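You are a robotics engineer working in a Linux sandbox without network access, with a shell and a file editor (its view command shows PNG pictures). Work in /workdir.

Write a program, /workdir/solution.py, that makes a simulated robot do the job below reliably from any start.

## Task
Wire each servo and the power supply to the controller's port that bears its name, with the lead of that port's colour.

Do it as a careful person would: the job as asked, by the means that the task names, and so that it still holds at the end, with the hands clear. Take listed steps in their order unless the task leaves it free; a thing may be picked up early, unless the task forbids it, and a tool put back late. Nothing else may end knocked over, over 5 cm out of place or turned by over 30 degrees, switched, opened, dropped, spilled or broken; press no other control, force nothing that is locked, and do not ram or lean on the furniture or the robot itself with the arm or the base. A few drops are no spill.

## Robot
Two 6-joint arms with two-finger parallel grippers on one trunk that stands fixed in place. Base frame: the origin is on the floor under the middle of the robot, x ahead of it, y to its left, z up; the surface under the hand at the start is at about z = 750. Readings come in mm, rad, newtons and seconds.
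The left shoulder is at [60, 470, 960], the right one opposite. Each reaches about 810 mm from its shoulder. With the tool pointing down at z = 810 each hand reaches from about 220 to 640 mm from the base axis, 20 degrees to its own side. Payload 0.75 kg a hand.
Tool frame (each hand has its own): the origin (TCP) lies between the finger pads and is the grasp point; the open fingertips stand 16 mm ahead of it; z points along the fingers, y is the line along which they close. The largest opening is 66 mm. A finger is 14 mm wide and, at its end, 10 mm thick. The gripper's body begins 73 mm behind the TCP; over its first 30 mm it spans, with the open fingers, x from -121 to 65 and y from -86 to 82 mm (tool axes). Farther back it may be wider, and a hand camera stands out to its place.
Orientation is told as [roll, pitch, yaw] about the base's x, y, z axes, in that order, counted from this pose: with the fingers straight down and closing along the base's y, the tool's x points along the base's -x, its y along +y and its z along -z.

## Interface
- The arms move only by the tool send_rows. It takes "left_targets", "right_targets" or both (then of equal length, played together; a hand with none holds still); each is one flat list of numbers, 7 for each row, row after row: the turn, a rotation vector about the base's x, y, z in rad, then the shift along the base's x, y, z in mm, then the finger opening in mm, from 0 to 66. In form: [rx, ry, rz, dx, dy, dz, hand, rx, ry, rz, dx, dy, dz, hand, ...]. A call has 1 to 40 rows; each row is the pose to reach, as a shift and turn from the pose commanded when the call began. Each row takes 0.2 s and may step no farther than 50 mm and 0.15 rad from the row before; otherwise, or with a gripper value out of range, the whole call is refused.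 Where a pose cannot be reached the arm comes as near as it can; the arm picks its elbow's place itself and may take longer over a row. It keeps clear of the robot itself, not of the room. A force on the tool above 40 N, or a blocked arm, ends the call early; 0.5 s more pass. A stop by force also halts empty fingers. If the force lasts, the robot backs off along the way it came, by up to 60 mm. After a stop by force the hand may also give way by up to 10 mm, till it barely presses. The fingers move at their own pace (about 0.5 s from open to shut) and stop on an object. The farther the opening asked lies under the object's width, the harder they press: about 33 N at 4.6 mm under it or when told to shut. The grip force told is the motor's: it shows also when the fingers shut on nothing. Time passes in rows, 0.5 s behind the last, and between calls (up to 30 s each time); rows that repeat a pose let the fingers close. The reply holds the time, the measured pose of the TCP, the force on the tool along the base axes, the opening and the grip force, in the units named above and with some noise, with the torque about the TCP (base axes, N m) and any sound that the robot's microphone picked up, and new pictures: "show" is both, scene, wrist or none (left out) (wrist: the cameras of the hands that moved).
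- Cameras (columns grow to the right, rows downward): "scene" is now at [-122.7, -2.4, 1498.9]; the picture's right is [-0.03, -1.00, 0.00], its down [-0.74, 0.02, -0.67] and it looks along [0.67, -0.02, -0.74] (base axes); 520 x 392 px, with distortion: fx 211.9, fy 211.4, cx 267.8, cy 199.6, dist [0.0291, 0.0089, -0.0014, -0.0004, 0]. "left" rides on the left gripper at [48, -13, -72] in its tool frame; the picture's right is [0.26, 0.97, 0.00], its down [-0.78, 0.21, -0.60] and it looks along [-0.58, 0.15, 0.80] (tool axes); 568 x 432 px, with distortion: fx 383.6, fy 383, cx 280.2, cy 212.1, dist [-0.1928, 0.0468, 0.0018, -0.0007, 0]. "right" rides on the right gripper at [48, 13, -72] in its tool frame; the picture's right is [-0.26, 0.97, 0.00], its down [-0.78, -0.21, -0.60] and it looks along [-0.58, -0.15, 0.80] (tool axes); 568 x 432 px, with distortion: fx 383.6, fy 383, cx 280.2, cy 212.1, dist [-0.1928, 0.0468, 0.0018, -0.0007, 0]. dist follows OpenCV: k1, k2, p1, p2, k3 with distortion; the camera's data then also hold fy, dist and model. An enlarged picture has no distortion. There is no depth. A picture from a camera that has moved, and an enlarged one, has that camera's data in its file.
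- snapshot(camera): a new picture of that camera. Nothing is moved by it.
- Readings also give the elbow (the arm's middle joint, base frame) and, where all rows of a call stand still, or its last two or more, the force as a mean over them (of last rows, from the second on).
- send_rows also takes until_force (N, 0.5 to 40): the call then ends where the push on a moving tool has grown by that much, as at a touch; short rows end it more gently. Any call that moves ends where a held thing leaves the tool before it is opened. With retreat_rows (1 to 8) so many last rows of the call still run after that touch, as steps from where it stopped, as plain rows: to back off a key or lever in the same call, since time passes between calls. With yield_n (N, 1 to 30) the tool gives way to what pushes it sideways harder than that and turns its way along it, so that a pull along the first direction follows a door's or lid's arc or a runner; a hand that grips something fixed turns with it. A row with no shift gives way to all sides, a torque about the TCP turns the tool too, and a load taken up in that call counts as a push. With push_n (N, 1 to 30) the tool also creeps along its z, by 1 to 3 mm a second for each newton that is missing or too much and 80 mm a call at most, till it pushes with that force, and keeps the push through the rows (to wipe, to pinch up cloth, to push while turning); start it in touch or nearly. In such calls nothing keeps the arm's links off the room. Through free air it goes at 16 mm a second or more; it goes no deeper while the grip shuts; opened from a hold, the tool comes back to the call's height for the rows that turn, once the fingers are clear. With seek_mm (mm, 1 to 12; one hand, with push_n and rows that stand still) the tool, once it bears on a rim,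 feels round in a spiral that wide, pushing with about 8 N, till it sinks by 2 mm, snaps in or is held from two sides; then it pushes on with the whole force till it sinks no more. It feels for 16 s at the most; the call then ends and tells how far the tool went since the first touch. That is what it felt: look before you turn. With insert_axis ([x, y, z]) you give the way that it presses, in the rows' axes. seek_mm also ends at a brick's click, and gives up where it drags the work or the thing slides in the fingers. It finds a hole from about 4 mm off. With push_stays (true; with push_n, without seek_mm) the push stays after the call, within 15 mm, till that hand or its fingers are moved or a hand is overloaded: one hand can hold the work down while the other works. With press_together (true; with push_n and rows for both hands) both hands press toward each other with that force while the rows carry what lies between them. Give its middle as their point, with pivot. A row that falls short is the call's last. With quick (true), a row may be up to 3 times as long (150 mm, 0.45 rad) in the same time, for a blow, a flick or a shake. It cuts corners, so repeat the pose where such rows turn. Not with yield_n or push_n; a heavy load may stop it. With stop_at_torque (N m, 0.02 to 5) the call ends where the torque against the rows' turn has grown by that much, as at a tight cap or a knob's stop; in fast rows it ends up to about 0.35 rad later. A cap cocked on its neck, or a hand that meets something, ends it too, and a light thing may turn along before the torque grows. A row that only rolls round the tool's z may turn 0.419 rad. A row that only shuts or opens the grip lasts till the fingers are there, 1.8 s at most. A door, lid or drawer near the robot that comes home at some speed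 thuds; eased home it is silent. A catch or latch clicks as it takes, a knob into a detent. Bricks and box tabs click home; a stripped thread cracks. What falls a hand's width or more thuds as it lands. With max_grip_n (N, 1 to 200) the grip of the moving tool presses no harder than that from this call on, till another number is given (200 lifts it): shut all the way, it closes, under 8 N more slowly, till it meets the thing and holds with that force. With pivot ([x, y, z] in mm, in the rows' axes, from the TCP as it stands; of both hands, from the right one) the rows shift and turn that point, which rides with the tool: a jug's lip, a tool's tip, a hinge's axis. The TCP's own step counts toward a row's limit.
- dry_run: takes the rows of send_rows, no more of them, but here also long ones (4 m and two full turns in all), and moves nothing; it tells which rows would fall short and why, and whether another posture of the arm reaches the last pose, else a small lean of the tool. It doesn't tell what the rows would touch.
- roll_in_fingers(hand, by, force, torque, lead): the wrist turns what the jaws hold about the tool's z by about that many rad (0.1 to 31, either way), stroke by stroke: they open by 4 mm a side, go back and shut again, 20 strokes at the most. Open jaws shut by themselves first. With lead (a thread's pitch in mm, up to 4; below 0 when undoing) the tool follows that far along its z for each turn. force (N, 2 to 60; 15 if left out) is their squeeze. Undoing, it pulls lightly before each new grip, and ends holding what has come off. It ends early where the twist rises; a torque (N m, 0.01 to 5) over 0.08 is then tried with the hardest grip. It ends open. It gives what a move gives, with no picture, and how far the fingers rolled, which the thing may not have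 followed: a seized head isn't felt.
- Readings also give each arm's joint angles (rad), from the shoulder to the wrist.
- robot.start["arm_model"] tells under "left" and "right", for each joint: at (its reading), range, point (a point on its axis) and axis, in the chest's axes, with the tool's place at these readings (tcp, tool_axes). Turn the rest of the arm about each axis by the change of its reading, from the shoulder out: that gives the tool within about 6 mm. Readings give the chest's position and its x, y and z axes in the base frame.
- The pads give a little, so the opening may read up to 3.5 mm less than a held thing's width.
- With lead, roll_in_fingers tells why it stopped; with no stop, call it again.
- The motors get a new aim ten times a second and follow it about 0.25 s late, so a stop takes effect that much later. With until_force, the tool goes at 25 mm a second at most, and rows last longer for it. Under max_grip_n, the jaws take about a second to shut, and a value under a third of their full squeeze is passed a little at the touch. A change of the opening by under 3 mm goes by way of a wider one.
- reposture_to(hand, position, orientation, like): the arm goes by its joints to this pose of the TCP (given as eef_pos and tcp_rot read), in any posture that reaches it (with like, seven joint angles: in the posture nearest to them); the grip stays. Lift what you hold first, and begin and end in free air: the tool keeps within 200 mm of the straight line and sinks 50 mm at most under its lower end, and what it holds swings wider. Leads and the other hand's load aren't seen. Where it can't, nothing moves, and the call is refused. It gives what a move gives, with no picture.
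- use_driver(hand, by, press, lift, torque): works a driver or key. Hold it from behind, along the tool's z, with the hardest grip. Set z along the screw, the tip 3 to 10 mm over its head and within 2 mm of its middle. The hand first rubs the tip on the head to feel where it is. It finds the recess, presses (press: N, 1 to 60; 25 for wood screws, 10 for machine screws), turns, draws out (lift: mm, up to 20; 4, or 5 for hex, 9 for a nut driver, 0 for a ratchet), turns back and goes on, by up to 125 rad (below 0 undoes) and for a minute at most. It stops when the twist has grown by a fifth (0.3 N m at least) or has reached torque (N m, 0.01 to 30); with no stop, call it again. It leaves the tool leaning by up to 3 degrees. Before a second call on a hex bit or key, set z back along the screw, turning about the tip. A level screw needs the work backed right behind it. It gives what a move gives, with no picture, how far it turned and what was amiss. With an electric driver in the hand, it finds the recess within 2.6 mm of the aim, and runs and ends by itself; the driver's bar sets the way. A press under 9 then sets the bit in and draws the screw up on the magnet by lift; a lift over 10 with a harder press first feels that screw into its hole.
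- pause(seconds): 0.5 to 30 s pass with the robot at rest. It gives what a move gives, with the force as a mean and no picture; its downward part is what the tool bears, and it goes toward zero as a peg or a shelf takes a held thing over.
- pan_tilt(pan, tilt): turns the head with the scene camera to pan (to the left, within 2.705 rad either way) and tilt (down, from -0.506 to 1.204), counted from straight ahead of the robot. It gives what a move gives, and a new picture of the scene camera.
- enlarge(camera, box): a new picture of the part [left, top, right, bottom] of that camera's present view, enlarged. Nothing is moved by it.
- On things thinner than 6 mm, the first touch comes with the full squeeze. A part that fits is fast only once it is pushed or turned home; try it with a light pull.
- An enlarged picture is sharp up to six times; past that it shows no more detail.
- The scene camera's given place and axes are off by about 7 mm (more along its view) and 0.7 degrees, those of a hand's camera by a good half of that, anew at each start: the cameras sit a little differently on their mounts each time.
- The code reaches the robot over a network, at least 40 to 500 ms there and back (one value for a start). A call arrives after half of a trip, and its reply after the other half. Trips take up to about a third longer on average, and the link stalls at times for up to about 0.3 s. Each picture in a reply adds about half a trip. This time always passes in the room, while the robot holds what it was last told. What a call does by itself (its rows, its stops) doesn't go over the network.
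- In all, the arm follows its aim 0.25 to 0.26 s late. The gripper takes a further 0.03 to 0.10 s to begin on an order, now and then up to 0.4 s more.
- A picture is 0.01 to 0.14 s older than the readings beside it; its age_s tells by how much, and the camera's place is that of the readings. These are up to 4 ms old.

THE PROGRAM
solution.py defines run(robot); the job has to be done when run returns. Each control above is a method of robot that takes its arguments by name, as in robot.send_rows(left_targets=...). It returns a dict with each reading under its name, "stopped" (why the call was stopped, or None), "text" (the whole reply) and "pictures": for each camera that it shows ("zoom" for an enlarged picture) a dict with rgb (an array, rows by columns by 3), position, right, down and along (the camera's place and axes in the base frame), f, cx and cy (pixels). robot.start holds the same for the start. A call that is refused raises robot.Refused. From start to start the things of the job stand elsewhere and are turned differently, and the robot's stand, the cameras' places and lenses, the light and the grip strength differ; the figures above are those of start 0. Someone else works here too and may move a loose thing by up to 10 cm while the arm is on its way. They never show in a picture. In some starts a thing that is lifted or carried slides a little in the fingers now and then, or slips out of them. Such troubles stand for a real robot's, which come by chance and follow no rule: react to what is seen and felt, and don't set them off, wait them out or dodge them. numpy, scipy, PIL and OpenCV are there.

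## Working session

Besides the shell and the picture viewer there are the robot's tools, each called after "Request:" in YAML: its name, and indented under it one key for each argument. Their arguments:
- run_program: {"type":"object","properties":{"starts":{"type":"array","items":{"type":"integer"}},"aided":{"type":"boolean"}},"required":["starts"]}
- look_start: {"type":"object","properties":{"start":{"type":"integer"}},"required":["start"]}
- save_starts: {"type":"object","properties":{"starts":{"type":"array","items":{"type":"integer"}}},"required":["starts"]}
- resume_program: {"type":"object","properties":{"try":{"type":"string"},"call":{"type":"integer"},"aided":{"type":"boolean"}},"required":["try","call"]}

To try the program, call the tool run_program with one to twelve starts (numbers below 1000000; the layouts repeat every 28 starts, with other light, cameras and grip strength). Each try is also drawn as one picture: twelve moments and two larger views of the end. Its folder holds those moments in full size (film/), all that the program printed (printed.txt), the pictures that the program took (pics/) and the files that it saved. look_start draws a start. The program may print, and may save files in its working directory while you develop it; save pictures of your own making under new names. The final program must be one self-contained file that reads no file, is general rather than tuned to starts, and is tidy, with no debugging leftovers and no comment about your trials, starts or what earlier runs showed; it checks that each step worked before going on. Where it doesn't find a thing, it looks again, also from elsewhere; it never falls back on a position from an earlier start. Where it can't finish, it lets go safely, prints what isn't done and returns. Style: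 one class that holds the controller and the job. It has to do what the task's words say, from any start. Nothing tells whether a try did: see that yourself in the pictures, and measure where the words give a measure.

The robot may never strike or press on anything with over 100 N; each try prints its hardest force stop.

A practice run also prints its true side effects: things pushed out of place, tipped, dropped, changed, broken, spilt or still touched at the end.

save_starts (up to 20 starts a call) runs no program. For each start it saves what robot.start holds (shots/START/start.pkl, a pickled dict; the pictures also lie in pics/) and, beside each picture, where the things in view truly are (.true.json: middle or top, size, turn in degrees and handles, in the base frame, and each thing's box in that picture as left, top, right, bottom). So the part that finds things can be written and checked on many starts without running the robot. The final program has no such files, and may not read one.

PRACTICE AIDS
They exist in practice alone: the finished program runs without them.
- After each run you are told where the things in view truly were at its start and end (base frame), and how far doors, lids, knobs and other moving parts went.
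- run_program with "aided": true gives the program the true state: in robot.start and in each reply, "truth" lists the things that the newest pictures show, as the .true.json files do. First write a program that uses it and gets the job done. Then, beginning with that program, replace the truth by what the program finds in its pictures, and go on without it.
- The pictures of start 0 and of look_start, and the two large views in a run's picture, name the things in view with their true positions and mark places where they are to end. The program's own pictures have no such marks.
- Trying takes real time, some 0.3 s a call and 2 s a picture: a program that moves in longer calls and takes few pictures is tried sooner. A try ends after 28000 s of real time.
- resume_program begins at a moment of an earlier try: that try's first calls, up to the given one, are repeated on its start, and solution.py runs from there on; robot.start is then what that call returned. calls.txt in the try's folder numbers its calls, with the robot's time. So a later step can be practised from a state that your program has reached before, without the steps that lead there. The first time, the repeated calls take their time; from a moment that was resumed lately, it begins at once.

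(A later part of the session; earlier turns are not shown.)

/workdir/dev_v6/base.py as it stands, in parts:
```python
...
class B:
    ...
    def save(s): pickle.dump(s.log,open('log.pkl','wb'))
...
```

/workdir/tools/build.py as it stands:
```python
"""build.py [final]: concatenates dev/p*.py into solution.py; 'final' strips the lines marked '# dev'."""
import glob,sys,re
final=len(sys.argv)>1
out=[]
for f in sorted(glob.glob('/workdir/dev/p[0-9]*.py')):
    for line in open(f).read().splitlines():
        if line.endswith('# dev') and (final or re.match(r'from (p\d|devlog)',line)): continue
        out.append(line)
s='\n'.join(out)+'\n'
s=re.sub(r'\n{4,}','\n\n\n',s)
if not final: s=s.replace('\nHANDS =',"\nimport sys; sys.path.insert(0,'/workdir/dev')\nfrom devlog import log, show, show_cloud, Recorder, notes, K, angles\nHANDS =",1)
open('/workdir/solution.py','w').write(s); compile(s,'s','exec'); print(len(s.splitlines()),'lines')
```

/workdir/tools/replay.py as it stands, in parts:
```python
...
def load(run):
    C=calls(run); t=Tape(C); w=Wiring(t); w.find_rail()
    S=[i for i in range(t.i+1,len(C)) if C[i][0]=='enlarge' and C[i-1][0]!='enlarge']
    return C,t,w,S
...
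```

Request:
run_program:
  starts: [7401,7393,7406,7439,7440,7444,7446]

```text
start 7401: the program ran to its end; ended at 1319 s after 648 calls; force stops 0; side effects: none; picture: runs/035_start7401/film.png
truly, at the start (base frame, mm): green lead middle [460.0, 75.0, 753.0]; green plug middle [423.0, 307.0, 756.0], turned 9.0 degrees; green plug middle [492.0, -156.0, 756.0], turned -180.0 degrees; red lead middle [482.0, 168.0, 753.0]; red plug middle [492.0, 403.0, 756.0], turned -3.0 degrees; red plug middle [466.0, -66.0, 757.0], turned 169.0 degrees; yellow lead middle [406.0, 254.0, 753.0]; yellow plug middle [408.0, 488.0, 756.0], turned -1.0 degrees; yellow plug middle [408.0, 19.0, 756.0], turned -180.0 degrees; blue lead middle [381.0, 26.0, 753.0]; blue plug middle [359.0, 259.0, 756.0], turned 5.0 degrees; blue plug middle [403.0, -208.0, 756.0], turned -175.0 degrees
truly, at the end (base frame, mm): green lead middle [400.0, 53.0, 771.0]; green plug middle [508.0, 173.0, 796.0], turned -90.0 degrees; green plug middle [508.0, -65.0, 796.0], turned -90.0 degrees; red lead middle [402.0, 256.0, 772.0]; red plug middle [509.0, 385.0, 797.0], turned -90.0 degrees; red plug middle [509.0, 131.0, 796.0], turned -90.0 degrees; yellow lead middle [403.0, -42.0, 772.0]; yellow plug middle [508.0, 89.0, 796.0], turned -90.0 degrees; yellow plug middle [508.0, -170.0, 796.0], turned -90.0 degrees; blue lead middle [398.0, 160.0, 771.0]; blue plug middle [508.0, 275.0, 797.0], turned -90.0 degrees; blue plug middle [508.0, 47.0, 796.0], turned -90.0 degrees
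truly, parts that move: top drawer cabinet drawer slides from 0 (shut) to 455 (open) mm: 0 at the start, 0 to 0 on the way, 0 at the end; black turntable turns from 0 (shut) to 360 (open) degrees: -0 at the start, -0 to -0 on the way, -0 at the end
All leads are plugged in.
steps 13 failed 0 short: [-0.0, -0.2, -0.3, -0.3, -0.4, -0.5, -0.2, -0.3]

start 7393: the program ran to its end; ended at 1452 s after 733 calls; force stops 1, the hardest at 40 N; side effects: none; picture: runs/035_start7393/film.png
truly, at the start (base frame, mm): green lead middle [431.0, 21.0, 754.0]; green plug middle [427.0, 251.0, 756.0], turned 14.0 degrees; green plug middle [430.0, -211.0, 756.0], turned -174.0 degrees; red lead middle [474.0, 151.0, 753.0]; red plug middle [474.0, 386.0, 756.0], turned 0.0 degrees; red plug middle [475.0, -84.0, 756.0], turned -180.0 degrees; yellow lead middle [404.0, 134.0, 753.0]; yellow plug middle [399.0, 368.0, 756.0], turned 1.0 degrees; yellow plug middle [407.0, -100.0, 756.0], turned -179.0 degrees; blue lead middle [433.0, 24.0, 753.0]; blue plug middle [351.0, 241.0, 756.0], turned 21.0 degrees; blue plug middle [485.0, -203.0, 756.0], turned -166.0 degrees
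truly, at the end (base frame, mm): green lead middle [399.0, 1.0, 771.0]; green plug middle [508.0, 123.0, 796.0], turned -90.0 degrees; green plug middle [508.0, -115.0, 796.0], turned -90.0 degrees; red lead middle [402.0, 205.0, 772.0]; red plug middle [509.0, 335.0, 797.0], turned -90.0 degrees; red plug middle [509.0, 81.0, 796.0], turned -90.0 degrees; yellow lead middle [405.0, -89.0, 772.0]; yellow plug middle [508.0, 39.0, 796.0], turned -90.0 degrees; yellow plug middle [508.0, -220.0, 796.0], turned -90.0 degrees; blue lead middle [399.0, 110.0, 770.0]; blue plug middle [508.0, 225.0, 796.0], turned -90.0 degrees; blue plug middle [508.0, -3.0, 796.0], turned -90.0 degrees
truly, parts that move: top drawer cabinet drawer slides from 0 (shut) to 455 (open) mm: 0 at the start, 0 to 0 on the way, 0 at the end; black turntable turns from 0 (shut) to 360 (open) degrees: -0 at the start, -0 to -0 on the way, -0 at the end
the green plug sits badly in the fingers; looking again
All leads are plugged in.
steps 15 failed 1 short: [0.1, 0.0, -0.2, 0.0, -0.3, -0.0, -0.3, 0.3]

start 7406: the program ran to its end; ended at 1457 s after 669 calls; force stops 0; side effects: none; picture: runs/035_start7406/film.png
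truly, at the start (base frame, mm): green lead middle [361.0, 9.0, 753.0]; green plug middle [344.0, 242.0, 756.0], turned 5.0 degrees; green plug middle [368.0, -226.0, 756.0], turned -179.0 degrees; red lead middle [369.0, 170.0, 754.0]; red plug middle [362.0, 402.0, 756.0], turned 11.0 degrees; red plug middle [331.0, -61.0, 757.0], turned 164.0 degrees; yellow lead middle [341.0, 86.0, 753.0]; yellow plug middle [341.0, 319.0, 756.0], turned -8.0 degrees; yellow plug middle [357.0, -148.0, 756.0], turned -178.0 degrees; blue lead middle [297.0, 161.0, 753.0]; blue plug middle [321.0, 394.0, 756.0], turned -6.0 degrees; blue plug middle [273.0, -72.0, 756.0], turned 174.0 degrees; small canvas panel middle [633.0, -138.0, 755.0], turned -92.0 degrees; small canvas panel middle [635.0, -135.0, 752.0], turned -88.0 degrees; fat round brush middle [620.0, 85.0, 754.0], turned -1.0 degrees; liner brush middle [615.0, 150.0, 753.0], turned 3.0 degrees
truly, at the end (base frame, mm): green lead middle [300.0, 52.0, 770.0]; green plug middle [408.0, 173.0, 796.0], turned -90.0 degrees; green plug middle [408.0, -65.0, 796.0], turned -90.0 degrees; red lead middle [302.0, 255.0, 772.0]; red plug middle [409.0, 385.0, 796.0], turned -90.0 degrees; red plug middle [409.0, 131.0, 796.0], turned -90.0 degrees; yellow lead middle [302.0, -41.0, 772.0]; yellow plug middle [408.0, 89.0, 795.0], turned -90.0 degrees; yellow plug middle [408.0, -170.0, 796.0], turned -90.0 degrees; blue lead middle [298.0, 158.0, 771.0]; blue plug middle [408.0, 275.0, 796.0], turned -90.0 degrees; blue plug middle [408.0, 47.0, 796.0], turned -90.0 degrees
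truly, parts that move: black turntable turns from 0 (shut) to 360 (open) degrees: -0 at the start, -0 to -0 on the way, -0 at the end
the yellow plug sits badly in the fingers; looking again
All leads are plugged in.
steps 14 failed 1 short: [-0.0, 0.6, -0.3, -0.0, -0.4, -0.2, 0.3, 0.0]

start 7439: the program ran to its end; ended at 1353 s after 638 calls; force stops 0; side effects: none; picture: runs/035_start7439/film.png
truly, at the start (base frame, mm): green lead middle [370.0, -16.0, 753.0]; green plug middle [387.0, 216.0, 756.0], turned 0.0 degrees; green plug middle [353.0, -248.0, 756.0], turned 178.0 degrees; red lead middle [411.0, 87.0, 753.0]; red plug middle [393.0, 321.0, 756.0], turned 4.0 degrees; red plug middle [429.0, -147.0, 756.0], turned -176.0 degrees; yellow lead middle [342.0, 69.0, 754.0]; yellow plug middle [319.0, 301.0, 756.0], turned 11.0 degrees; yellow plug middle [371.0, -162.0, 757.0], turned -164.0 degrees; blue lead middle [365.0, -46.0, 754.0]; blue plug middle [284.0, 173.0, 756.0], turned 26.0 degrees; blue plug middle [413.0, -274.0, 756.0], turned -177.0 degrees; fat round brush middle [670.0, -15.0, 754.0], turned -1.0 degrees; small canvas panel middle [683.0, -238.0, 755.0], turned -92.0 degrees; small canvas panel middle [685.0, -235.0, 752.0], turned -88.0 degrees; liner brush middle [665.0, 50.0, 753.0], turned 3.0 degrees
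truly, at the end (base frame, mm): green lead middle [350.0, -49.0, 770.0]; green plug middle [458.0, 73.0, 796.0], turned -90.0 degrees; green plug middle [458.0, -165.0, 796.0], turned -90.0 degrees; red lead middle [352.0, 156.0, 772.0]; red plug middle [459.0, 285.0, 796.0], turned -90.0 degrees; red plug middle [459.0, 31.0, 796.0], turned -90.0 degrees; yellow lead middle [353.0, -141.0, 773.0]; yellow plug middle [458.0, -11.0, 796.0], turned -90.0 degrees; yellow plug middle [458.0, -270.0, 796.0], turned -90.0 degrees; blue lead middle [348.0, 60.0, 771.0]; blue plug middle [458.0, 175.0, 796.0], turned -90.0 degrees; blue plug middle [458.0, -53.0, 796.0], turned -90.0 degrees
truly, parts that move: top drawer cabinet drawer slides from 0 (shut) to 455 (open) mm: 0 at the start, 0 to 0 on the way, 0 at the end; black turntable turns from 0 (shut) to 360 (open) degrees: -0 at the start, -0 to -0 on the way, -0 at the end
All leads are plugged in.
steps 13 failed 0 short: [0.0, -0.2, -0.2, -0.0, 0.2, -0.4, 0.5, -0.6]

start 7440: the program ran to its end; ended at 1076 s after 610 calls; force stops 0; side effects: none; picture: runs/035_start7440/film.png
truly, at the start (base frame, mm): green lead middle [382.0, 15.0, 753.0]; green plug middle [405.0, 248.0, 756.0], turned -6.0 degrees; green plug middle [360.0, -218.0, 756.0], turned 174.0 degrees; red lead middle [423.0, 169.0, 753.0]; red plug middle [423.0, 403.0, 756.0], turned 0.0 degrees; red plug middle [422.0, -66.0, 756.0], turned 180.0 degrees; yellow lead middle [341.0, 182.0, 753.0]; yellow plug middle [343.0, 417.0, 756.0], turned 0.0 degrees; yellow plug middle [340.0, -52.0, 756.0], turned 180.0 degrees; blue lead middle [317.0, 7.0, 753.0]; blue plug middle [315.0, 242.0, 756.0], turned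 0.0 degrees; blue plug middle [318.0, -227.0, 756.0], turned -180.0 degrees
truly, at the end (base frame, mm): green lead middle [350.0, 53.0, 771.0]; green plug middle [458.0, 173.0, 797.0], turned -90.0 degrees; green plug middle [458.0, -65.0, 796.0], turned -90.0 degrees; red lead middle [352.0, 255.0, 772.0]; red plug middle [459.0, 385.0, 796.0], turned -90.0 degrees; red plug middle [459.0, 131.0, 796.0], turned -90.0 degrees; yellow lead middle [353.0, -43.0, 772.0]; yellow plug middle [458.0, 89.0, 796.0], turned -90.0 degrees; yellow plug middle [458.0, -170.0, 796.0], turned -90.0 degrees; blue lead middle [348.0, 159.0, 771.0]; blue plug middle [458.0, 275.0, 797.0], turned -90.0 degrees; blue plug middle [458.0, 47.0, 796.0], turned -90.0 degrees
truly, parts that move: top drawer cabinet drawer slides from 0 (shut) to 455 (open) mm: 0 at the start, 0 to 0 on the way, 0 at the end; black turntable turns from 0 (shut) to 360 (open) degrees: -0 at the start, -0 to -0 on the way, -0 at the end
All leads are plugged in.
steps 12 failed 0 short: [-0.1, -0.1, -0.2, -0.4, -0.4, -0.2, -0.3, -0.3]

start 7444: the program ran to its end; ended at 1223 s after 625 calls; force stops 1, the hardest at 40 N; side effects: none; picture: runs/035_start7444/film.png
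truly, at the start (base frame, mm): green lead middle [411.0, -16.0, 753.0]; green plug middle [418.0, 218.0, 756.0], turned -2.0 degrees; green plug middle [404.0, -251.0, 756.0], turned 178.0 degrees; red lead middle [480.0, -13.0, 753.0]; red plug middle [477.0, 221.0, 756.0], turned 1.0 degrees; red plug middle [482.0, -248.0, 756.0], turned -179.0 degrees; yellow lead middle [381.0, 110.0, 753.0]; yellow plug middle [383.0, 345.0, 756.0], turned -1.0 degrees; yellow plug middle [378.0, -124.0, 756.0], turned 179.0 degrees; blue lead middle [353.0, -13.0, 753.0]; blue plug middle [346.0, 222.0, 756.0], turned 2.0 degrees; blue plug middle [359.0, -247.0, 756.0], turned -178.0 degrees
truly, at the end (base frame, mm): green lead middle [400.0, -46.0, 771.0]; green plug middle [508.0, 73.0, 797.0], turned -90.0 degrees; green plug middle [508.0, -165.0, 796.0], turned -90.0 degrees; red lead middle [402.0, 156.0, 772.0]; red plug middle [509.0, 285.0, 796.0], turned -90.0 degrees; red plug middle [509.0, 31.0, 796.0], turned -90.0 degrees; yellow lead middle [403.0, -141.0, 772.0]; yellow plug middle [508.0, -11.0, 796.0], turned -90.0 degrees; yellow plug middle [508.0, -270.0, 796.0], turned -90.0 degrees; blue lead middle [399.0, 60.0, 770.0]; blue plug middle [508.0, 175.0, 796.0], turned -90.0 degrees; blue plug middle [508.0, -53.0, 796.0], turned -90.0 degrees
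truly, parts that move: top drawer cabinet drawer slides from 0 (shut) to 455 (open) mm: 0 at the start, 0 to 0 on the way, 0 at the end; black turntable turns from 0 (shut) to 360 (open) degrees: -0 at the start, -0 to -0 on the way, -0 at the end
All leads are plugged in.
steps 13 failed 0 short: [-0.2, -0.2, -0.3, -0.6, -0.4, -0.2, -0.2, -0.5]

start 7446: the program ran to its end; ended at 1425 s after 718 calls; force stops 2, the hardest at 40 N; side effects: none; picture: runs/035_start7446/film.png
truly, at the start (base frame, mm): green lead middle [421.0, 100.0, 753.0]; green plug middle [420.0, 334.0, 756.0], turned 0.0 degrees; green plug middle [423.0, -135.0, 756.0], turned -180.0 degrees; red lead middle [462.0, 198.0, 753.0]; red plug middle [460.0, 433.0, 756.0], turned 1.0 degrees; red plug middle [464.0, -37.0, 756.0], turned -179.0 degrees; yellow lead middle [371.0, 202.0, 753.0]; yellow plug middle [341.0, 433.0, 756.0], turned -1.0 degrees; yellow plug middle [402.0, -29.0, 756.0], turned 175.0 degrees; blue lead middle [361.0, 92.0, 754.0]; blue plug middle [372.0, 327.0, 756.0], turned -1.0 degrees; blue plug middle [361.0, -141.0, 756.0], turned 178.0 degrees
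truly, at the end (base frame, mm): green lead middle [399.0, 52.0, 771.0]; green plug middle [509.0, 173.0, 796.0], turned -90.0 degrees; green plug middle [508.0, -65.0, 796.0], turned -90.0 degrees; red lead middle [402.0, 255.0, 772.0]; red plug middle [509.0, 385.0, 796.0], turned -90.0 degrees; red plug middle [509.0, 131.0, 796.0], turned -90.0 degrees; yellow lead middle [403.0, -43.0, 771.0]; yellow plug middle [508.0, 89.0, 796.0], turned -90.0 degrees; yellow plug middle [508.0, -170.0, 796.0], turned -90.0 degrees; blue lead middle [398.0, 159.0, 770.0]; blue plug middle [508.0, 275.0, 796.0], turned -90.0 degrees; blue plug middle [508.0, 47.0, 795.0], turned -90.0 degrees
truly, parts that move: top drawer cabinet drawer slides from 0 (shut) to 455 (open) mm: 0 at the start, 0 to 0 on the way, 0 at the end; black turntable turns from 0 (shut) to 360 (open) degrees: -0 at the start, -0 to -0 on the way, -0 at the end
a plug slipped out of the fingers; looking again
a plug slipped out of the fingers; looking again
All leads are plugged in.
steps 15 failed 2 short: [1.0, 0.1, 0.0, 0.2, -0.1, -0.1, -0.0, 0.1]
```

```bash
cd /workdir; cp final_v6.py solution.py; cd tools; python3 sum.py 035_start7393 035_start7444 035_start7446 035_start7406| cut -c1-330; cd ..; grep -n -i "40 N\|force" runs/035_start7{393,444,446}/out.txt | cut -c1-260 | head -20
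```

```text
== 035_start7393 All leads are plugged in. steps 15 failed 1 short: [0.1, 0.0, -0.2, 0.0, -0.3, -0.0, -0.3, 0.3]
[59] move L g-97,192>63 (11,0,-15,0) 3.6 => move L (0,0,0,1) 3.8 lay[-95. 815. 8.5] [ 0. 0. 90.]
[104] move L b-173,186>165 (11,0,-15,0) 3.7 lay[-135. 860. 8.5] [ 0. 0. 90.]
[143] move L r-49,327>275 (33,-8,-30,0) 5.5 lay[-55. 860. 8.5] [ 0.5 0. 90. ]
[188] conn R y-116,-150>-281 (18,0,0,1) 0.9 snap
[236] conn L y-141,108>-21 (33,0,0,1) 0.4 snap
[288] move L g-108,427>-176 (33,0,0,1,hi) 5.2 => move L (33,0,0,-3,hi) 5.5 lay[ -95. -175. 8.5] [ 0. 0. -60.]
[342] move L b-125,238>165 (22,0,0,1) 3.1 => move L (22,0,0,-3) 3.6 lay[-75. 170. 8.5] [ 0. 0. 90.]
[375] move L b-71,177>165 (22,0,-15,0) 3.5 lay[-135. 860. 8.5] [ 0. 0. 90.]
[412] conn R g-101,-172>-176 (18,0,0,1) 0.0 snap
[461] conn L g-126,213>63 (18,0,0,1) 0.0 [476]!! the green plug sits badly in the fingers lay[-105. 155. 8.5] [ 0. 0. 60.]
[493] conn L g-104,155>63 (18,0,0,1) 0.0 snap
[542] conn L b-132,393>-63 (33,0,0,1) 1.2 snap [572]<stopped in row 2 (left hand): the force on the tool passed its limit a>
[591] conn L b-147,324>165 (18,0,0,1) 0.0 snap
[638] conn L r-48,395>21 (18,0,0,1) 0.0 snap
[689] conn L r-88,411>275 (18,0,0,1) 0.2 snap
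== 035_start7444 All leads are plugged in. steps 13 failed 0 short: [-0.2, -0.2, -0.3, -0.6, -0.4, -0.2, -0.2, -0.5]
[56] move L g-105,209>63 (22,0,0,1) 3.1 lay[-95. 830. 8.5] [ 0. 0. 90.]
[97] move L b-177,213>165 (22,0,0,1) 3.1 lay[-135. 860. 8.5] [ 0. 0. 90.]
[133] move L r-46,212>275 (11,-16,0,1) 4.7 w=15.8 lay[-55. 905. 8.5] [ 0.7 0. 90. ]
[174] conn R y-145,-134>-280 (18,0,0,1) 0.0 snap
[218] conn R y-154,107>-21 (33,0,0,1) 1.2 snap [248]<stopped in row 2 (right hand): the force on the tool passed its limit >
[266] move L g-95,365>-175 (33,0,0,1) 4.4 lay[ -75. -115. 8.5] [ 0. 0. -45.]
[302] conn R g-76,-115>-175 (18,0,0,1) 0.0 snap
[356] conn L g-125,211>63 (23,0,0,1) 0.1 snap
[401] move L b-163,394>-63 (33,0,0,1) 4.3 lay[ -75. -115. 8.5] [ 0. 0. -45.]
[434] conn R b-72,-115>-63 (28,0,0,1) 1.3 snap
[486] conn L b-154,311>165 (18,0,0,1) 0.0 snap
[532] conn L r-44,439>21 (33,0,0,1) 0.5 snap
[579] conn L r-87,410>275 (18,0,0,1) 0.1 snap
== 035_start7446 All leads are plugged in. steps 15 failed 2 short: [1.0, 0.1, 0.0, 0.2, -0.1, -0.1, -0.0, 0.1]
[59] move L g-104,225>63 (22,0,0,1) 3.1 lay[-95. 815. 8.5] [ 0. 0. 90.] [84]<heard: thud  stopped in row 28 (left hand): the held thing left the to> [84]!! a plug slipped out of the fingers
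[95] move L g76,452>63 (22,0,0,1) 3.1 lay[-95. 815. 8.5] [ 0. 0. 90.]
[136] move L b-152,218>165 (22,0,0,1) 3.2 lay[-135. 860. 8.5] [ 0. 0. 90.]
[172] move L r-62,323>275 (22,-16,0,1) 5.8 [189]<stopped in row 1 (left hand): the force on the tool passed its limit a> lay[-55. 785. 8.5] [-0.3 0. 90. ]
[213] conn R y-122,-138>-280 (13,8,15,0) 2.0 snap
[263] conn L y-176,102>-21 (18,0,0,1) 0.0 snap
[311] move L g-88,348>-176 (33,0,0,1) 4.4 lay[ -75. -175. 8.5] [ 0. 0. -30.]
[347] move L b-132,704>165 (22,0,0,1) 3.1 lay[-135. 860. 8.5] [ 0. 0. 90.]
[384] conn R g-73,-174>-176 (23,0,15,0) 0.6 snap
[443] conn L g-122,215>63 (18,0,0,1) 0.0 snap
[498] conn L b-148,398>-63 (28,0,0,1) 0.3 snap [532]<stopped in row 5 (left hand): the force on the tool passed its limit a> [532]!! a plug slipped out of the fingers [535]<left hand out of reach, approached as far as the arm can: row 4 (row 4>
[543] rese L b-19,-63>-63 (28,0,0,1) 0.3
[578] conn L b-138,324>165 (18,0,0,1) 0.2 snap
[625] conn L r-54,317>21 (18,0,0,1) 0.0 snap
[675] conn L r-88,410>275 (13,0,0,-3) 0.4 snap
== 035_start7406 All leads are plugged in. steps 14 failed 1 short: [-0.0, 0.6, -0.3, -0.0, -0.4, -0.2, 0.3, 0.0]
[54] move L b-102,286>165 (22,0,0,1) 3.3 lay[-135. 860. 8.5] [ 0. 0. 90.] HIDDEN blue
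[92] move L r-62,293>275 (11,-8,0,-3) 4.7 lay[-55. 890. 8.5] [ 0.5 0. 90. ] HIDDEN red HIDDEN blue
[134] move L y-82,211>-21 (11,0,-15,0) 3.6 lay[-95. 830. 8.5] [ 0. 0. 90.] HIDDEN red HIDDEN yellow HIDDEN blue
[172] conn R g-55,-336>-175 (18,8,15,0) 1.1 => move R (0,0,0,1) 3.8 lay[ -85. -280. 8.5] [180. 0. -60.] HIDDEN red HIDDEN yellow HIDDEN blue
[219] conn R g-84,-278>-175 (18,0,0,1) 0.0 snap HIDDEN red HIDDEN yellow HIDDEN blue
[271] conn L g-65,158>63 (18,0,0,1) 0.1 snap HIDDEN red HIDDEN yellow HIDDEN blue
[319] move L y-97,359>-280 (33,0,0,1) 4.4 lay[-105. -250. 8.5] [ 0. 0. -60.] HIDDEN red HIDDEN blue
[353] conn R y-107,-248>-280 (18,0,0,1) 0.1 snap HIDDEN red HIDDEN blue
[401] conn L y-139,106>-21 (18,0,0,1) 0.0 [420]!! the yellow plug sits badly in the fingers lay[-75. -10. 8.5] [ 0. 0. 45.] HIDDEN red HIDDEN blue
[442] conn L y-74,-11>-21 (18,0,0,1) 0.0 snap HIDDEN red HIDDEN blue
[489] conn L b-132,389>-63 (23,0,0,1) 0.1 snap HIDDEN red
[536] conn L b-150,325>165 (18,0,0,1) 0.6 snap HIDDEN red
[582] conn L r-75,419>21 (18,0,0,1) 0.0 snap
[627] conn L r-89,410>275 (18,0,0,1) 1.6 snap
runs/035_start7393/out.txt:456:[572]    NOTE: the left tool went since the first touch: [8.1, 0.5, 1.7] | heard: snap | stopped in row 2 (left hand): the force on the tool passed its limit at 40 N (the readings are from after the stop);  [-9.2, 11.6, -1.3]
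runs/035_start7444/out.txt:190:[248]    NOTE: the right tool went since the first touch: [8.1, -0.7, 1.6] | heard: snap | stopped in row 2 (right hand): the force on the tool passed its limit at 40 N (the readings are from after the stop);  [-5.1, -6.7, 3.0]
runs/035_start7446/out.txt:133:[189]    NOTE: stopped in row 1 (left hand): the force on the tool passed its limit at 40 N (the readings are from after the stop);  [0.5, 0.1, 1.5]
runs/035_start7446/out.txt:414:[532]    NOTE: stopped in row 5 (left hand): the force on the tool passed its limit at 40 N (the readings are from after the stop);  [-0.1, -0.4, 0.0]
```

```bash
cd /workdir; cat tools/part.py; cat dev/devlog.py | head -80; ls runs/034_start7401/pics | sed 's/_.*//' | uniq | tr '\n' ' ' | head -c 1500
```

```text
"""part.py run from to [width] [skip regex]: lines of out.txt."""
import re,sys,glob
a,b=int(sys.argv[2]),int(sys.argv[3]); w=int(sys.argv[4]) if len(sys.argv)>4 else 170; skip=sys.argv[5] if len(sys.argv)>5 else 'dry:|home |  plug '
for l in open(glob.glob(f'/workdir/runs/{sys.argv[1]}*/out.txt')[0]):
    n=int(l[1:l.index(']')]) if l[0]=='[' and l[1].isdigit() else -1
    if a<=n<=b and not re.search(skip,l): print(re.sub(' +',' ',l)[:w].rstrip())
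import numpy as np, cv2, pickle, os, time
np.set_printoptions(precision=1,suppress=True,linewidth=200)
S=dict(n=0,calls=0,t0=time.time())
def log(*a):
    a=[round(float(x),2) if isinstance(x,(float,np.floating)) else x for x in a]
    print('[%d]'%S['calls'],*a,file=open('out.txt','a'))
def show(tag,view,pts=None):
    im=(255*(np.clip(view.rgb[...,::-1],0,255)/255)**.8).astype(np.uint8).copy()
    if pts is not None and len(pts):
        from p1_geometry import project
        for u in project(view,pts): cv2.circle(im,(int(u[0]*16),int(u[1]*16)),9,(255,0,255),-1,cv2.LINE_AA,4)
    name='%03d_%d_%s'%(S['calls'],S['n']%10,tag); S['n']+=1
    cv2.putText(im,name,(3,14),0,.5,(0,200,255),2)
    os.makedirs('dbg',exist_ok=True); cv2.imwrite('dbg/'+name+'.jpg',im)
class Recorder:
    """Logs every call, so that a run can be replayed offline."""
    def __init__(s,r):
        s._r=r; s.start=dict(r.start)
        if 'arm_model' not in s.start or len(s.start.get('pictures',{}))<3:
            s.start={**pickle.load(open('/workdir/shots/0/start.pkl','rb')),**r.pause(seconds=.5)}
            s.start['pictures']={c:r.snapshot(camera=c)['pictures'][c] for c in ('scene','left','right')}
        pass; s.Refused=getattr(r,'Refused',Exception); s._f=open('calls.pkl','wb'); pickle.dump(('start',{},s.start),s._f)
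    def __getattr__(s,k):
        def f(**kw):
            r=getattr(s._r,k)(**kw); S['calls']+=1
            pickle.dump((k,kw,r),s._f); s._f.flush(); return r
        return f
def notes(r):
    import re
    return ' | '.join(l for l in r['text'].split('\n') if not re.match(r'(clock|left_|right_|chest|head|left joints|right joints|stops so far)',l)).replace('the commanded pose is now the measured one','')
K=np.array([57.3,57.3,57.3,1,1,1])
def angles(P):
    from scipy.spatial.transform import Rotation
    return np.degrees(Rotation.from_matrix(P[:3,:3]).as_euler('xyz'))

def show_cloud(tag,view,leads):
    from types import SimpleNamespace as R
    from p1_geometry import project
    rgb=view.rgb.copy()
    for P in leads.values():
        for u,z in zip(project(view,P),P[:,2]): cv2.circle(rgb,(int(u[0]),int(u[1])),1,(0,0,0) if z<6 else (255,255,255) if z<20 else (255,0,255),-1)
    show(tag,R(rgb=rgb))
000 004 005 006 007 008 013 017 020 025 029 033 040 044 047 052 056 061 064 065 066 067 068 078 084 091 098 099 100 112 113 114 115 116 124 134 147 153 154 155 165 166 167 168 170 176 182 194 200 201 202 213 214 215 216 217 224 231 238 251 252 253 254 255 261 268 275 279 284 288 294 302 303 304 305 306 311 319 327 328 329 330 331 337 344 354 355 356 357 358 364 370 378 379 380 381 382 389 397 406 407 408 409 410 415 421 430 431 432 433 434 440 448 457 461 466 469 475 482 483 484 485 486 491 497 503 517 518 519 520 521 527 532 538 542 548 551 557 564 565 566 567 568 574 580 592 596 601 605 610 617 618 619 620 621 626 632 638 642 647 650 655 663 664 665 666 667 673 678 683 687 692 696 701 708 709 710 711 712 718 724 736 740 745 748 753 760 761 762 763 764 771 777 784 788 793 796 803 811 812 813 814 815 
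```

```bash
cd /workdir/tools; python3 part.py 035_start7393 566 580 220; echo; python3 part.py 035_start7444 243 256 220; echo; python3 part.py 035_start7446 524 545 220; echo;  python3 part.py 035_start7446 184 194 220
```

```text
[567] held [-0.5 -0. 10.8] [ 0.3 32.2 0.4] 60 0.9 at [-37.9 -64.4 44.4] w 14.6
[567] learn left 58 1.0 [-0.1 -0. 0. -0.3 0.2 0.4] sd [0.5 0.5 0.5 1.5 1.5 1.5] True
[568] run_up left [-35.8 -62.9 55.1] gain 1 miss [ 0.1 -0.1 0.2 -0.5 -0.2 -0. ] F [-7.3, 9.3, 1.3]
[570] held [-0.4 -0. 10.7] [ 0.2 32.3 0.4] 58 0.87 at [-29.3 -62.9 46.3] w 14.6
[570] learn left 30 1.0 [-0. 0. 0. -0.5 0. -0. ] sd [0.5 0.5 0.5 1.5 1.5 1.5] True
[571] run_up left [-31.6 -62.6 55.5] gain 1 miss [-0. 0.2 0.1 -0.5 0.1 0.5] F [-6.0, 7.5, 0.3]
[572] NOTE: the left tool went since the first touch: [8.1, 0.5, 1.7] | heard: snap | stopped in row 2 (left hand): the force on the tool passed its limit at 40 N (the readings are from after the stop); [-9.2, 11.6, -1.3
[572] pushed [-15.3 -64. 47.5] [-9.2 11.6 -1.3]
[575] held [-0.5 0. 10.8] [ 0.2 31.7 0.4] 56 0.82 at [-15. -64. 47.2] w 14.6
[575] pulled; short 0.43 [6.8, -9.4, 2.6]
[576] pushed again [-14.7 -64.6 47. ] [-15. 15.7 5.9]

[243] run_up right [-35.3 -20.9 55.4] gain 1 miss [ 0. -0.2 -0.1 0.1 -0.1 -0.2] F [-6.2, -9.3, 1.6]
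[245] held [ 0.5 0. 10.4] [ 0.2 32.9 -0. ] 68 0.93 at [-29.9 -20.9 46.6] w 14.9
[245] learn right 29 1.0 [ 0. 0. -0. -1. 0. 0.2] sd [0.5 0.5 0.5 1.5 1.5 1.5] True
[247] run_up right [-30.8 -21.4 55.7] gain 1 miss [-0.2 -0.1 -0.2 0.3 -0.3 -0.1] F [-6.0, -9.3, 1.0]
[248] NOTE: the right tool went since the first touch: [8.1, -0.7, 1.6] | heard: snap | stopped in row 2 (right hand): the force on the tool passed its limit at 40 N (the readings are from after the stop); [-5.1, -6.7, 3
[248] pushed [-14.8 -20.2 47.2] [-5.2 -6.6 3. ]
[251] held [ 0.5 0. 10.5] [-0.1 32.6 -0.1] 71 0.97 at [-14.9 -20.4 47.2] w 14.9
[251] pulled; short 0.32 [6.4, 10.1, 1.8]
[252] pushed again [-14.7 -19.9 47.4] [-19.8 -20. 5. ]

[524] run_up left [-32.4 -63. 59.2] gain 1 miss [-0.2 -0.1 0.3 -0. -0.7 1.1] F [-9.2, 8.8, 0.4]
[526] held [ 0.3 -0. 13.4] [-0.2 13.3 -0.4] 65 0.86 at [-29.4 -62.3 45. ] w 15.0
[526] learn left 44 1.0 [-0. -0.1 0. -0.1 0. 0.1] sd [0.5 0.5 0.5 1.5 1.5 1.5] True
[527] run_up left [-28.4 -62.6 59.8] gain 1 miss [ 0. -0.2 -0.3 0.2 -0.3 0.6] F [-10.2, 9.3, 0.1]
[528] NOTE: the left tool went since the first touch: [8.2, 0.5, 0.6] | heard: snap | stopped in row 2 (left hand): it sank and bears again, or is held from two sides; [-12.2, 11.1, -2.2]
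[528] pushed [-14. -64.3 47.1] [-12.2 11.1 -2.2]
[531] held [ 0.4 0. 13.4] [ 0.1 12.1 -0.1] 71 0.95 at [-14.2 -64.2 46.9] w 15.0
[531] pulled; short -0.42 [10.6, -11.2, 2.4]
[532] NOTE: stopped in row 5 (left hand): the force on the tool passed its limit at 40 N (the readings are from after the stop); [-0.1, -0.4, 0.0]
[532] TROUBLE a plug slipped out of the fingers
[535] NOTE: left hand out of reach, approached as far as the arm can: row 4 (row 4: the arm is stretched; short by 7.0 mm and 0.0 rad) [-0.5, -0.2, -2.3]
[542] crossings {('blue', 'green'): 1, ('blue', 'yellow'): 1, ('green', 'yellow'): 1}
[543] option reseat blue [-19.2 -63. ] left (28, 0, 0, 1, False) 0.27
[543] STEP reseat left blue [-19.2 -63. 46.2] -> -63.0 (28, 0, 0, 1, False) 0.27 t 1071.0
[544] go left [-52.9 -63. 145. ] miss [-1.5 -0.8 -0.3 2.3 -8.1 5.5] F [-6.6, 7.0, -0.3]

[188] go left [-68.4 318.2 21. ] miss [ 0.2 0.3 -0.4 -0.7 0.1 -2.2] F [7.2, -7.6, 8.2]
[189] NOTE: stopped in row 1 (left hand): the force on the tool passed its limit at 40 N (the readings are from after the stop); [0.5, 0.1, 1.5]
[189] closed 14.9 before [ 1.2 1.2 16.9] [15.4 21.8 -0.5]
[190] go left [-75. 308.2 50.4] miss [-0.2 -0.5 -0.2 -0.8 -0. 5.5] F [3.8, -1.5, -4.6]
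[192] held [ 0.4 -0. 16.7] [-0.1 21.2 0.7] 64 0.97 at [-70.5 314.5 30. ] w 15.0
[193] lay down at [-55. 785. 8.5] [-0.3 0. 90. ] tool [-55.1 779.3 24.2] 8.48
[193] route [(-82, 293, 160), (-64, 188, 417), (-64, 228, 417)] [0. 0.1 0.1 0.2 0.5]
```

```bash
cd /workdir; python3 - <<'E'
import glob,json,re,os
import numpy as np
for f in sorted(glob.glob('runs/034_start7401/pics/*.json')):
    b=os.path.basename(f)
    n=int(b[:3])
    if 'zoom' in b or n<200 or n>570: continue
    try: d=json.load(open(f))
    except Exception as e: continue
    if 'position' in d: print(b, np.round(np.array(d['position'])-[523,110,750]), np.round(d['along'],2))
E
ls runs/034_start7401/pics | head -20
```

```text
224_left.json [-132.   12.  123.] [ 0.2  -0.84 -0.5 ]
231_left.json [-132.   -6.   84.] [ 0.22 -0.84 -0.5 ]
238_left.json [-132.   -2.   98.] [ 0.21 -0.84 -0.5 ]
261_right.json [-158.  -87.  130.] [ 0.32 -0.73 -0.6 ]
268_right.json [-147.  -98.   87.] [ 0.31 -0.73 -0.6 ]
275_right.json [-149.  -93.  103.] [ 0.31 -0.73 -0.6 ]
279_right.json [-136. -274.  145.] [ 0.8  -0.14 -0.58]
284_right.json [-107. -271.  112.] [ 0.8  -0.14 -0.58]
288_right.json [ -97. -274.  113.] [ 0.8  -0.14 -0.59]
294_right.json [ -81. -272.  116.] [ 0.78 -0.14 -0.61]
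311_left.json [-147.   10.  124.] [-0.03  0.82 -0.57]
319_left.json [-143.   38.   92.] [-0.02  0.77 -0.63]
337_left.json [-148.   18.  134.] [-0.02  0.77 -0.64]
344_left.json [-135.   12.   65.] [-0.1   0.91 -0.4 ]
364_left.json [-132.   22.  130.] [-0.1   0.78 -0.62]
370_left.json [-131.   35.   89.] [-0.12  0.78 -0.62]
389_left.json [-132.   11.  126.] [-0.1   0.81 -0.57]
397_left.json [-132.   31.   83.] [-0.11  0.82 -0.56]
415_left.json [-133.   11.  124.] [-0.1   0.83 -0.55]
421_left.json [-131.   28.   81.] [-0.11  0.83 -0.55]
440_left.json [-133.    1.  114.] [-0.1   0.87 -0.48]
448_left.json [-132.   23.   73.] [-0.11  0.88 -0.47]
457_left.json [-134.   14.   86.] [-0.11  0.88 -0.47]
461_left.json [-142.  -35.  137.] [ 0.87  0.15 -0.47]
466_left.json [-116.  -32.  102.] [ 0.88  0.14 -0.46]
469_left.json [-110.  -34.  100.] [ 0.87  0.15 -0.46]
475_left.json [-93. -35. 104.] [ 0.86  0.16 -0.49]
491_left.json [-144.  236.  103.] [ 0.42 -0.84 -0.34]
497_left.json [-136.  209.   66.] [ 0.4  -0.85 -0.35]
503_left.json [-139.  219.   79.] [ 0.41 -0.85 -0.35]
527_right.json [-149. -112.  117.] [ 0.61 -0.61 -0.51]
532_right.json [-134. -123.   80.] [ 0.61 -0.6  -0.52]
538_right.json [-138. -118.   96.] [ 0.61 -0.6  -0.52]
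542_right.json [-139. -168.  138.] [ 0.84 -0.15 -0.52]
548_right.json [-110. -166.  104.] [ 0.85 -0.15 -0.51]
551_right.json [-102. -167.  105.] [ 0.84 -0.15 -0.51]
557_right.json [ -85. -166.  108.] [ 0.82 -0.16 -0.54]
000_left.json
000_left.png
000_right.json
000_right.png
000_scene.json
000_scene.png
004_scene.json
004_scene.png
005_zoom.json
005_zoom.png
006_zoom.json
006_zoom.png
007_zoom.json
007_zoom.png
008_zoom.json
008_zoom.png
013_left.json
013_left.png
017_left.json
017_left.png
```

```bash
cd /workdir; python3 - <<'E'
from PIL import Image, ImageDraw
import glob
ns=[311,319,337,344,364,370,389,397,415,421,440,448]
W,H=426,324
im=Image.new('RGB',(W*4,H*3))
for k,n in enumerate(ns):
    f=glob.glob(f'runs/034_start7401/pics/{n:03d}_*.png')[0]
    p=Image.open(f).convert('RGB').resize((W,H)); ImageDraw.Draw(p).text((4,4),str(n),fill=(255,0,255))
    im.paste(p,(k%4*W,k//4*H))
im.save('view/m7401.png')
E
sed -n 268,395p runs/034_start7401/calls.txt | awk '{printf "%s:%s:%s ", $1,$2,substr($4,1,4)}'
```

```text
268:532.9:send 269:534.2:paus 270:534.5:snap 271:535.8:dry_ 272:537.6:send 273:539.4:send 274:543.0:send 275:546.6:send 276:547.9:paus 277:548.3:snap 278:550.6:send 279:552.5:send 280:554.3:send 281:556.4:send 282:558.6:send 283:561.2:send 284:566.6:send 285:566.9:enla 286:567.4:enla 287:567.8:enla 288:568.2:enla 289:568.7:enla 290:574.0:dry_ 291:579.4:send 292:582.0:send 293:583.3:paus 294:583.5:snap 295:584.9:dry_ 296:587.5:send 297:589.5:send 298:592.1:send 299:595.8:send 300:597.1:paus 301:597.4:snap 302:599.7:send 303:601.5:send 304:603.3:send 305:604.9:send 306:606.9:send 307:609.4:send 308:611.9:send 309:617.5:send 310:617.8:enla 311:618.2:enla 312:618.7:enla 313:619.1:enla 314:619.6:enla 315:625.0:dry_ 316:630.5:send 317:633.1:send 318:634.7:send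 319:636.0:paus 320:636.2:snap 321:637.6:dry_ 322:639.1:send 323:642.7:send 324:644.0:paus 325:644.3:snap 326:646.6:send 327:648.5:send 328:649.9:send 329:651.9:send 330:654.1:send 331:656.6:send 332:662.3:send 333:662.6:enla 334:663.0:enla 335:663.6:enla 336:664.1:enla 337:664.5:enla 338:670.0:dry_ 339:670.5:dry_ 340:676.1:send 341:678.8:send 342:680.1:paus 343:680.4:snap 344:682.1:dry_ 345:682.6:dry_ 346:684.2:send 347:687.8:send 348:691.4:send 349:695.1:send 350:696.4:paus 351:696.8:snap 352:699.4:send 353:701.3:send 354:702.8:send 355:704.9:send 356:707.0:send 357:709.6:send 358:715.2:send 359:715.6:enla 360:716.0:enla 361:716.4:enla 362:716.9:enla 363:717.3:enla 364:723.3:dry_ 365:728.9:send 366:731.6:send 367:732.9:paus 368:733.2:snap 369:734.9:dry_ 370:736.5:send 371:740.1:send 372:743.7:send 373:745.0:paus 374:745.3:snap 375:747.8:send 376:749.6:send 377:751.2:send 378:753.3:send 379:755.5:send 380:758.1:send 381:763.7:send 382:764.0:enla 383:764.5:enla 384:764.9:enla 385:765.4:enla 386:765.8:enla 387:771.6:dry_ 388:772.4:dry_ 389:778.0:send 390:780.6:send 391:781.9:paus 392:782.2:snap 393:784.1:dry_ 394:784.7:dry_ 395:786.1:send 
```

View /workdir/view/m7401.png

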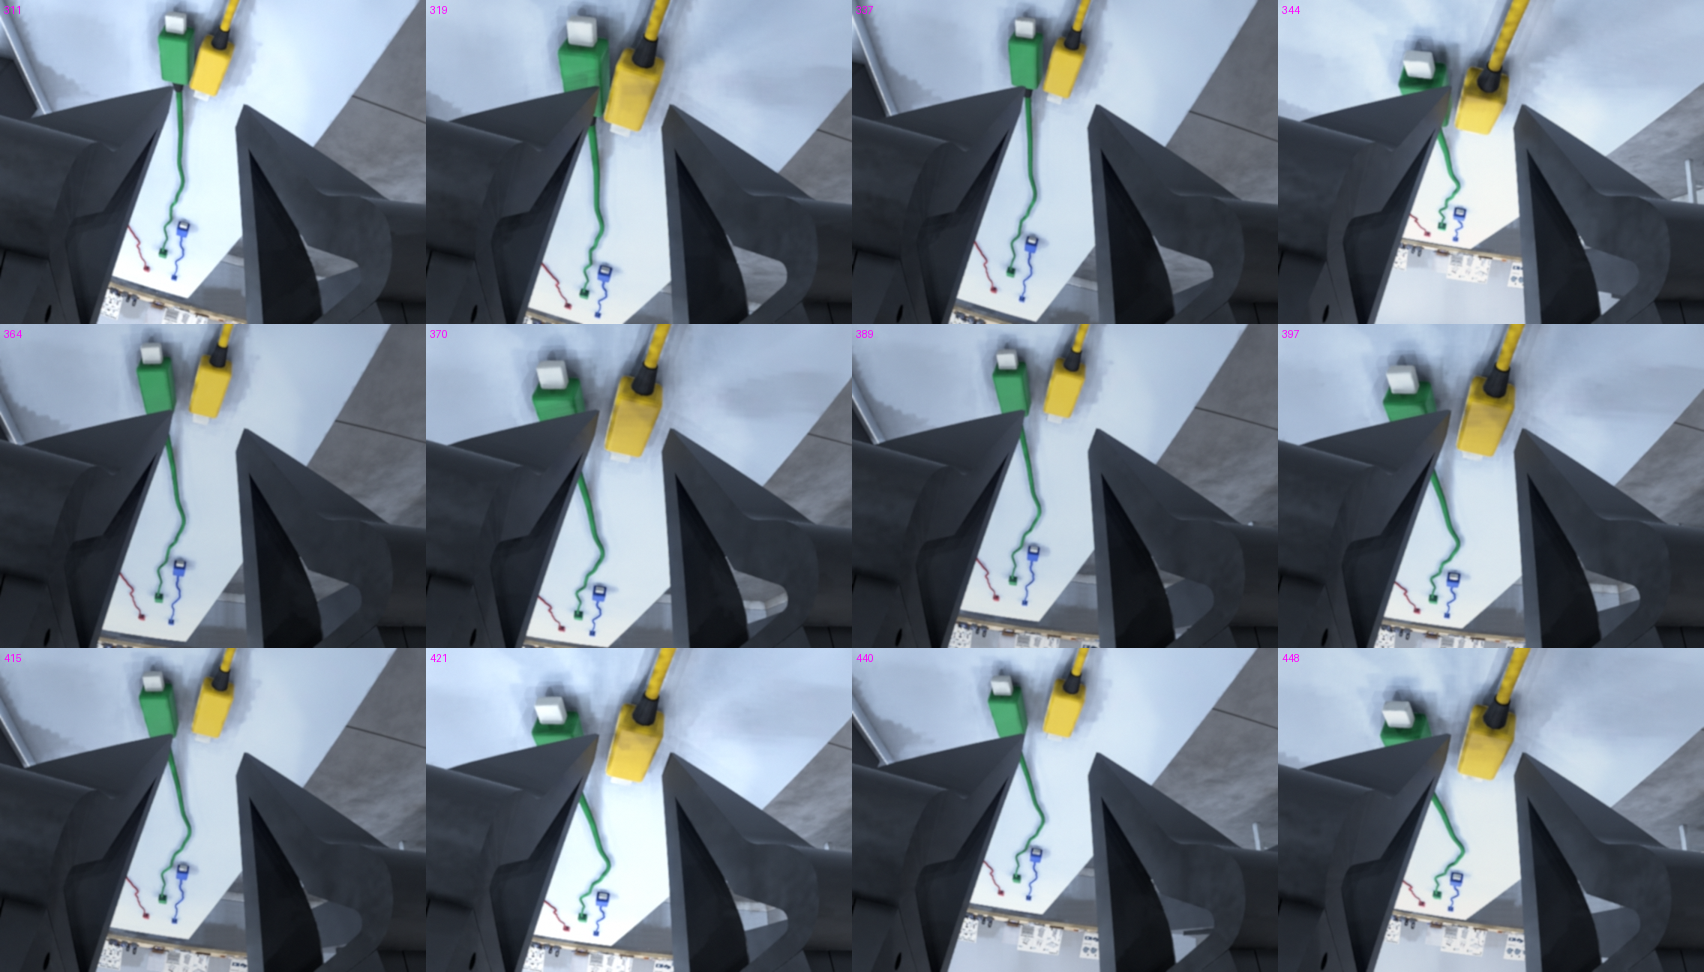

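```bash
cd /workdir; sed -n 252,270p runs/034_start7401/calls.txt | awk '{printf "%s:%s:%s ", $1,$2,substr($4,1,4)}'; python3 - <<'E'
from PIL import Image, ImageDraw
import glob
ns=[201,202,214,215,252,253,303,304]
W,H=440,332
im=Image.new('RGB',(W*4,H*2))
for k,n in enumerate(ns):
    f=glob.glob(f'runs/034_start7401/pics/{n:03d}_*.png')[0]
    p=Image.open(f).convert('RGB').resize((W,H)); ImageDraw.Draw(p).text((4,4),str(n),fill=(255,0,255))
    im.paste(p,((k^1)%4*W,k//4*H))
im.save('view/m7401.png')
E
```

```text
252:500.4:send 253:501.6:paus 254:502.0:snap 255:504.2:send 256:506.9:send 257:509.0:send 258:511.2:send 259:513.4:send 260:517.2:send 261:517.5:enla 262:518.0:enla 263:518.4:enla 264:518.9:enla 265:519.3:enla 266:524.7:dry_ 267:530.3:send 268:532.9:send 269:534.2:paus 270:534.5:snap 
```

View /workdir/view/m7401.png

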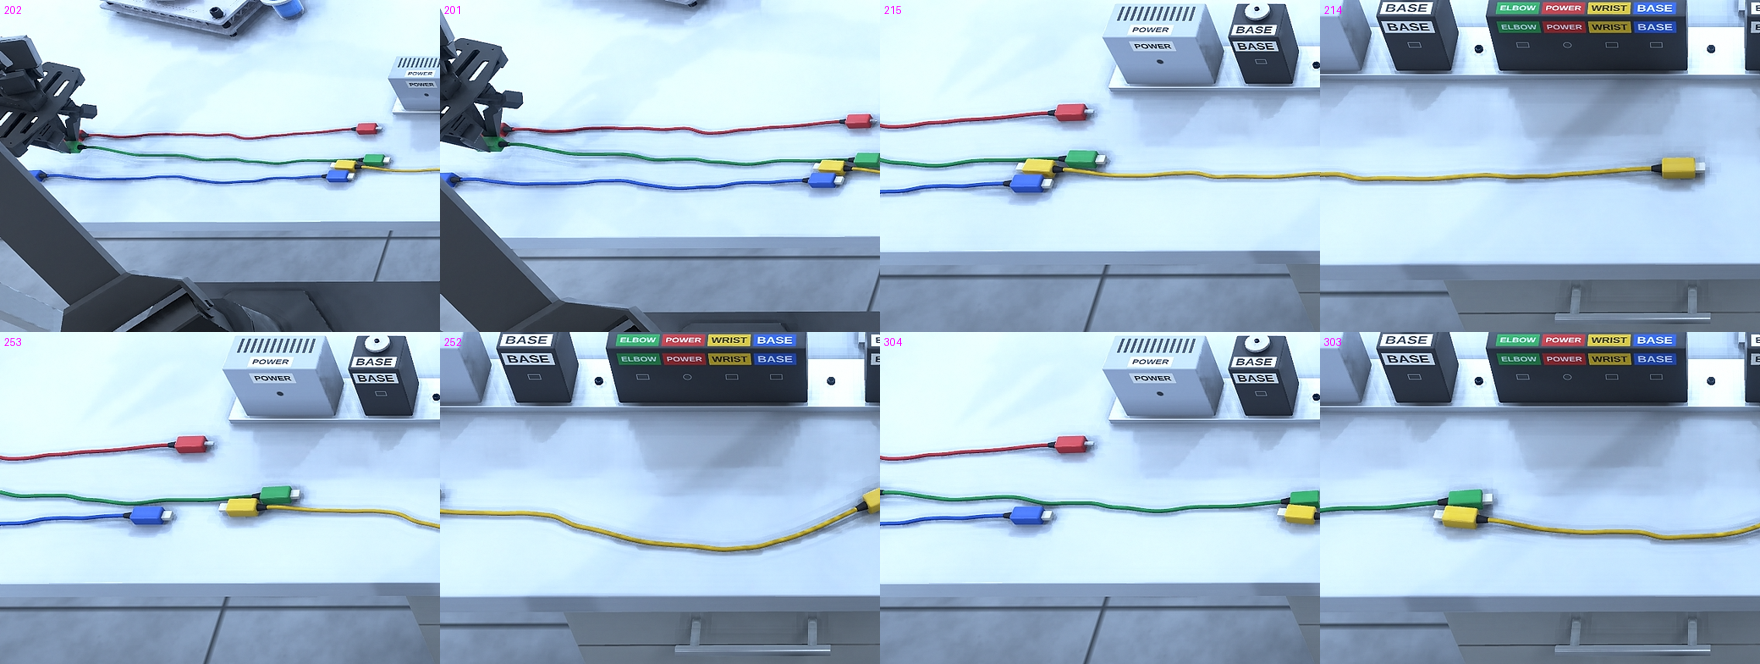

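```bash
cd /workdir; python3 tools/build.py
```

```text
1688 lines
```

Request:
resume_program:
  try: "034_start7401"
  call: 265

```text
start 7401: the program ran to its end; ended at 1396 s after 432 calls; force stops 0; side effects: none; picture: runs/036_start7401/film.png
truly, at the start (base frame, mm): green lead middle [460.0, 75.0, 753.0]; green plug middle [423.0, 307.0, 756.0], turned 9.0 degrees; green plug middle [492.0, -156.0, 756.0], turned -180.0 degrees; red lead middle [482.0, 168.0, 753.0]; red plug middle [492.0, 403.0, 756.0], turned -3.0 degrees; red plug middle [466.0, -66.0, 757.0], turned 169.0 degrees; yellow lead middle [406.0, 254.0, 753.0]; yellow plug middle [408.0, 488.0, 756.0], turned -1.0 degrees; yellow plug middle [408.0, 19.0, 756.0], turned -180.0 degrees; blue lead middle [381.0, 26.0, 753.0]; blue plug middle [359.0, 259.0, 756.0], turned 5.0 degrees; blue plug middle [403.0, -208.0, 756.0], turned -175.0 degrees
truly, at the end (base frame, mm): green lead middle [400.0, 53.0, 771.0]; green plug middle [508.0, 173.0, 796.0], turned -90.0 degrees; green plug middle [508.0, -65.0, 796.0], turned -90.0 degrees; red lead middle [402.0, 256.0, 772.0]; red plug middle [509.0, 385.0, 797.0], turned -90.0 degrees; red plug middle [509.0, 131.0, 796.0], turned -90.0 degrees; yellow lead middle [403.0, -42.0, 772.0]; yellow plug middle [508.0, 89.0, 796.0], turned -90.0 degrees; yellow plug middle [508.0, -170.0, 797.0], turned -90.0 degrees; blue lead middle [398.0, 160.0, 771.0]; blue plug middle [508.0, 275.0, 796.0], turned -90.0 degrees; blue plug middle [508.0, 47.0, 796.0], turned -90.0 degrees
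truly, parts that move: top drawer cabinet drawer slides from 0 (shut) to 455 (open) mm: 0 at the start, 0 to 0 on the way, 0 at the end; black turntable turns from 0 (shut) to 360 (open) degrees: -0 at the start, -0 to -0 on the way, -0 at the end
All leads are plugged in.
steps 8 failed 0 short: [0.2, 0.0, -0.1, -0.0, 0.0, -0.2, -0.5, -0.2]
```

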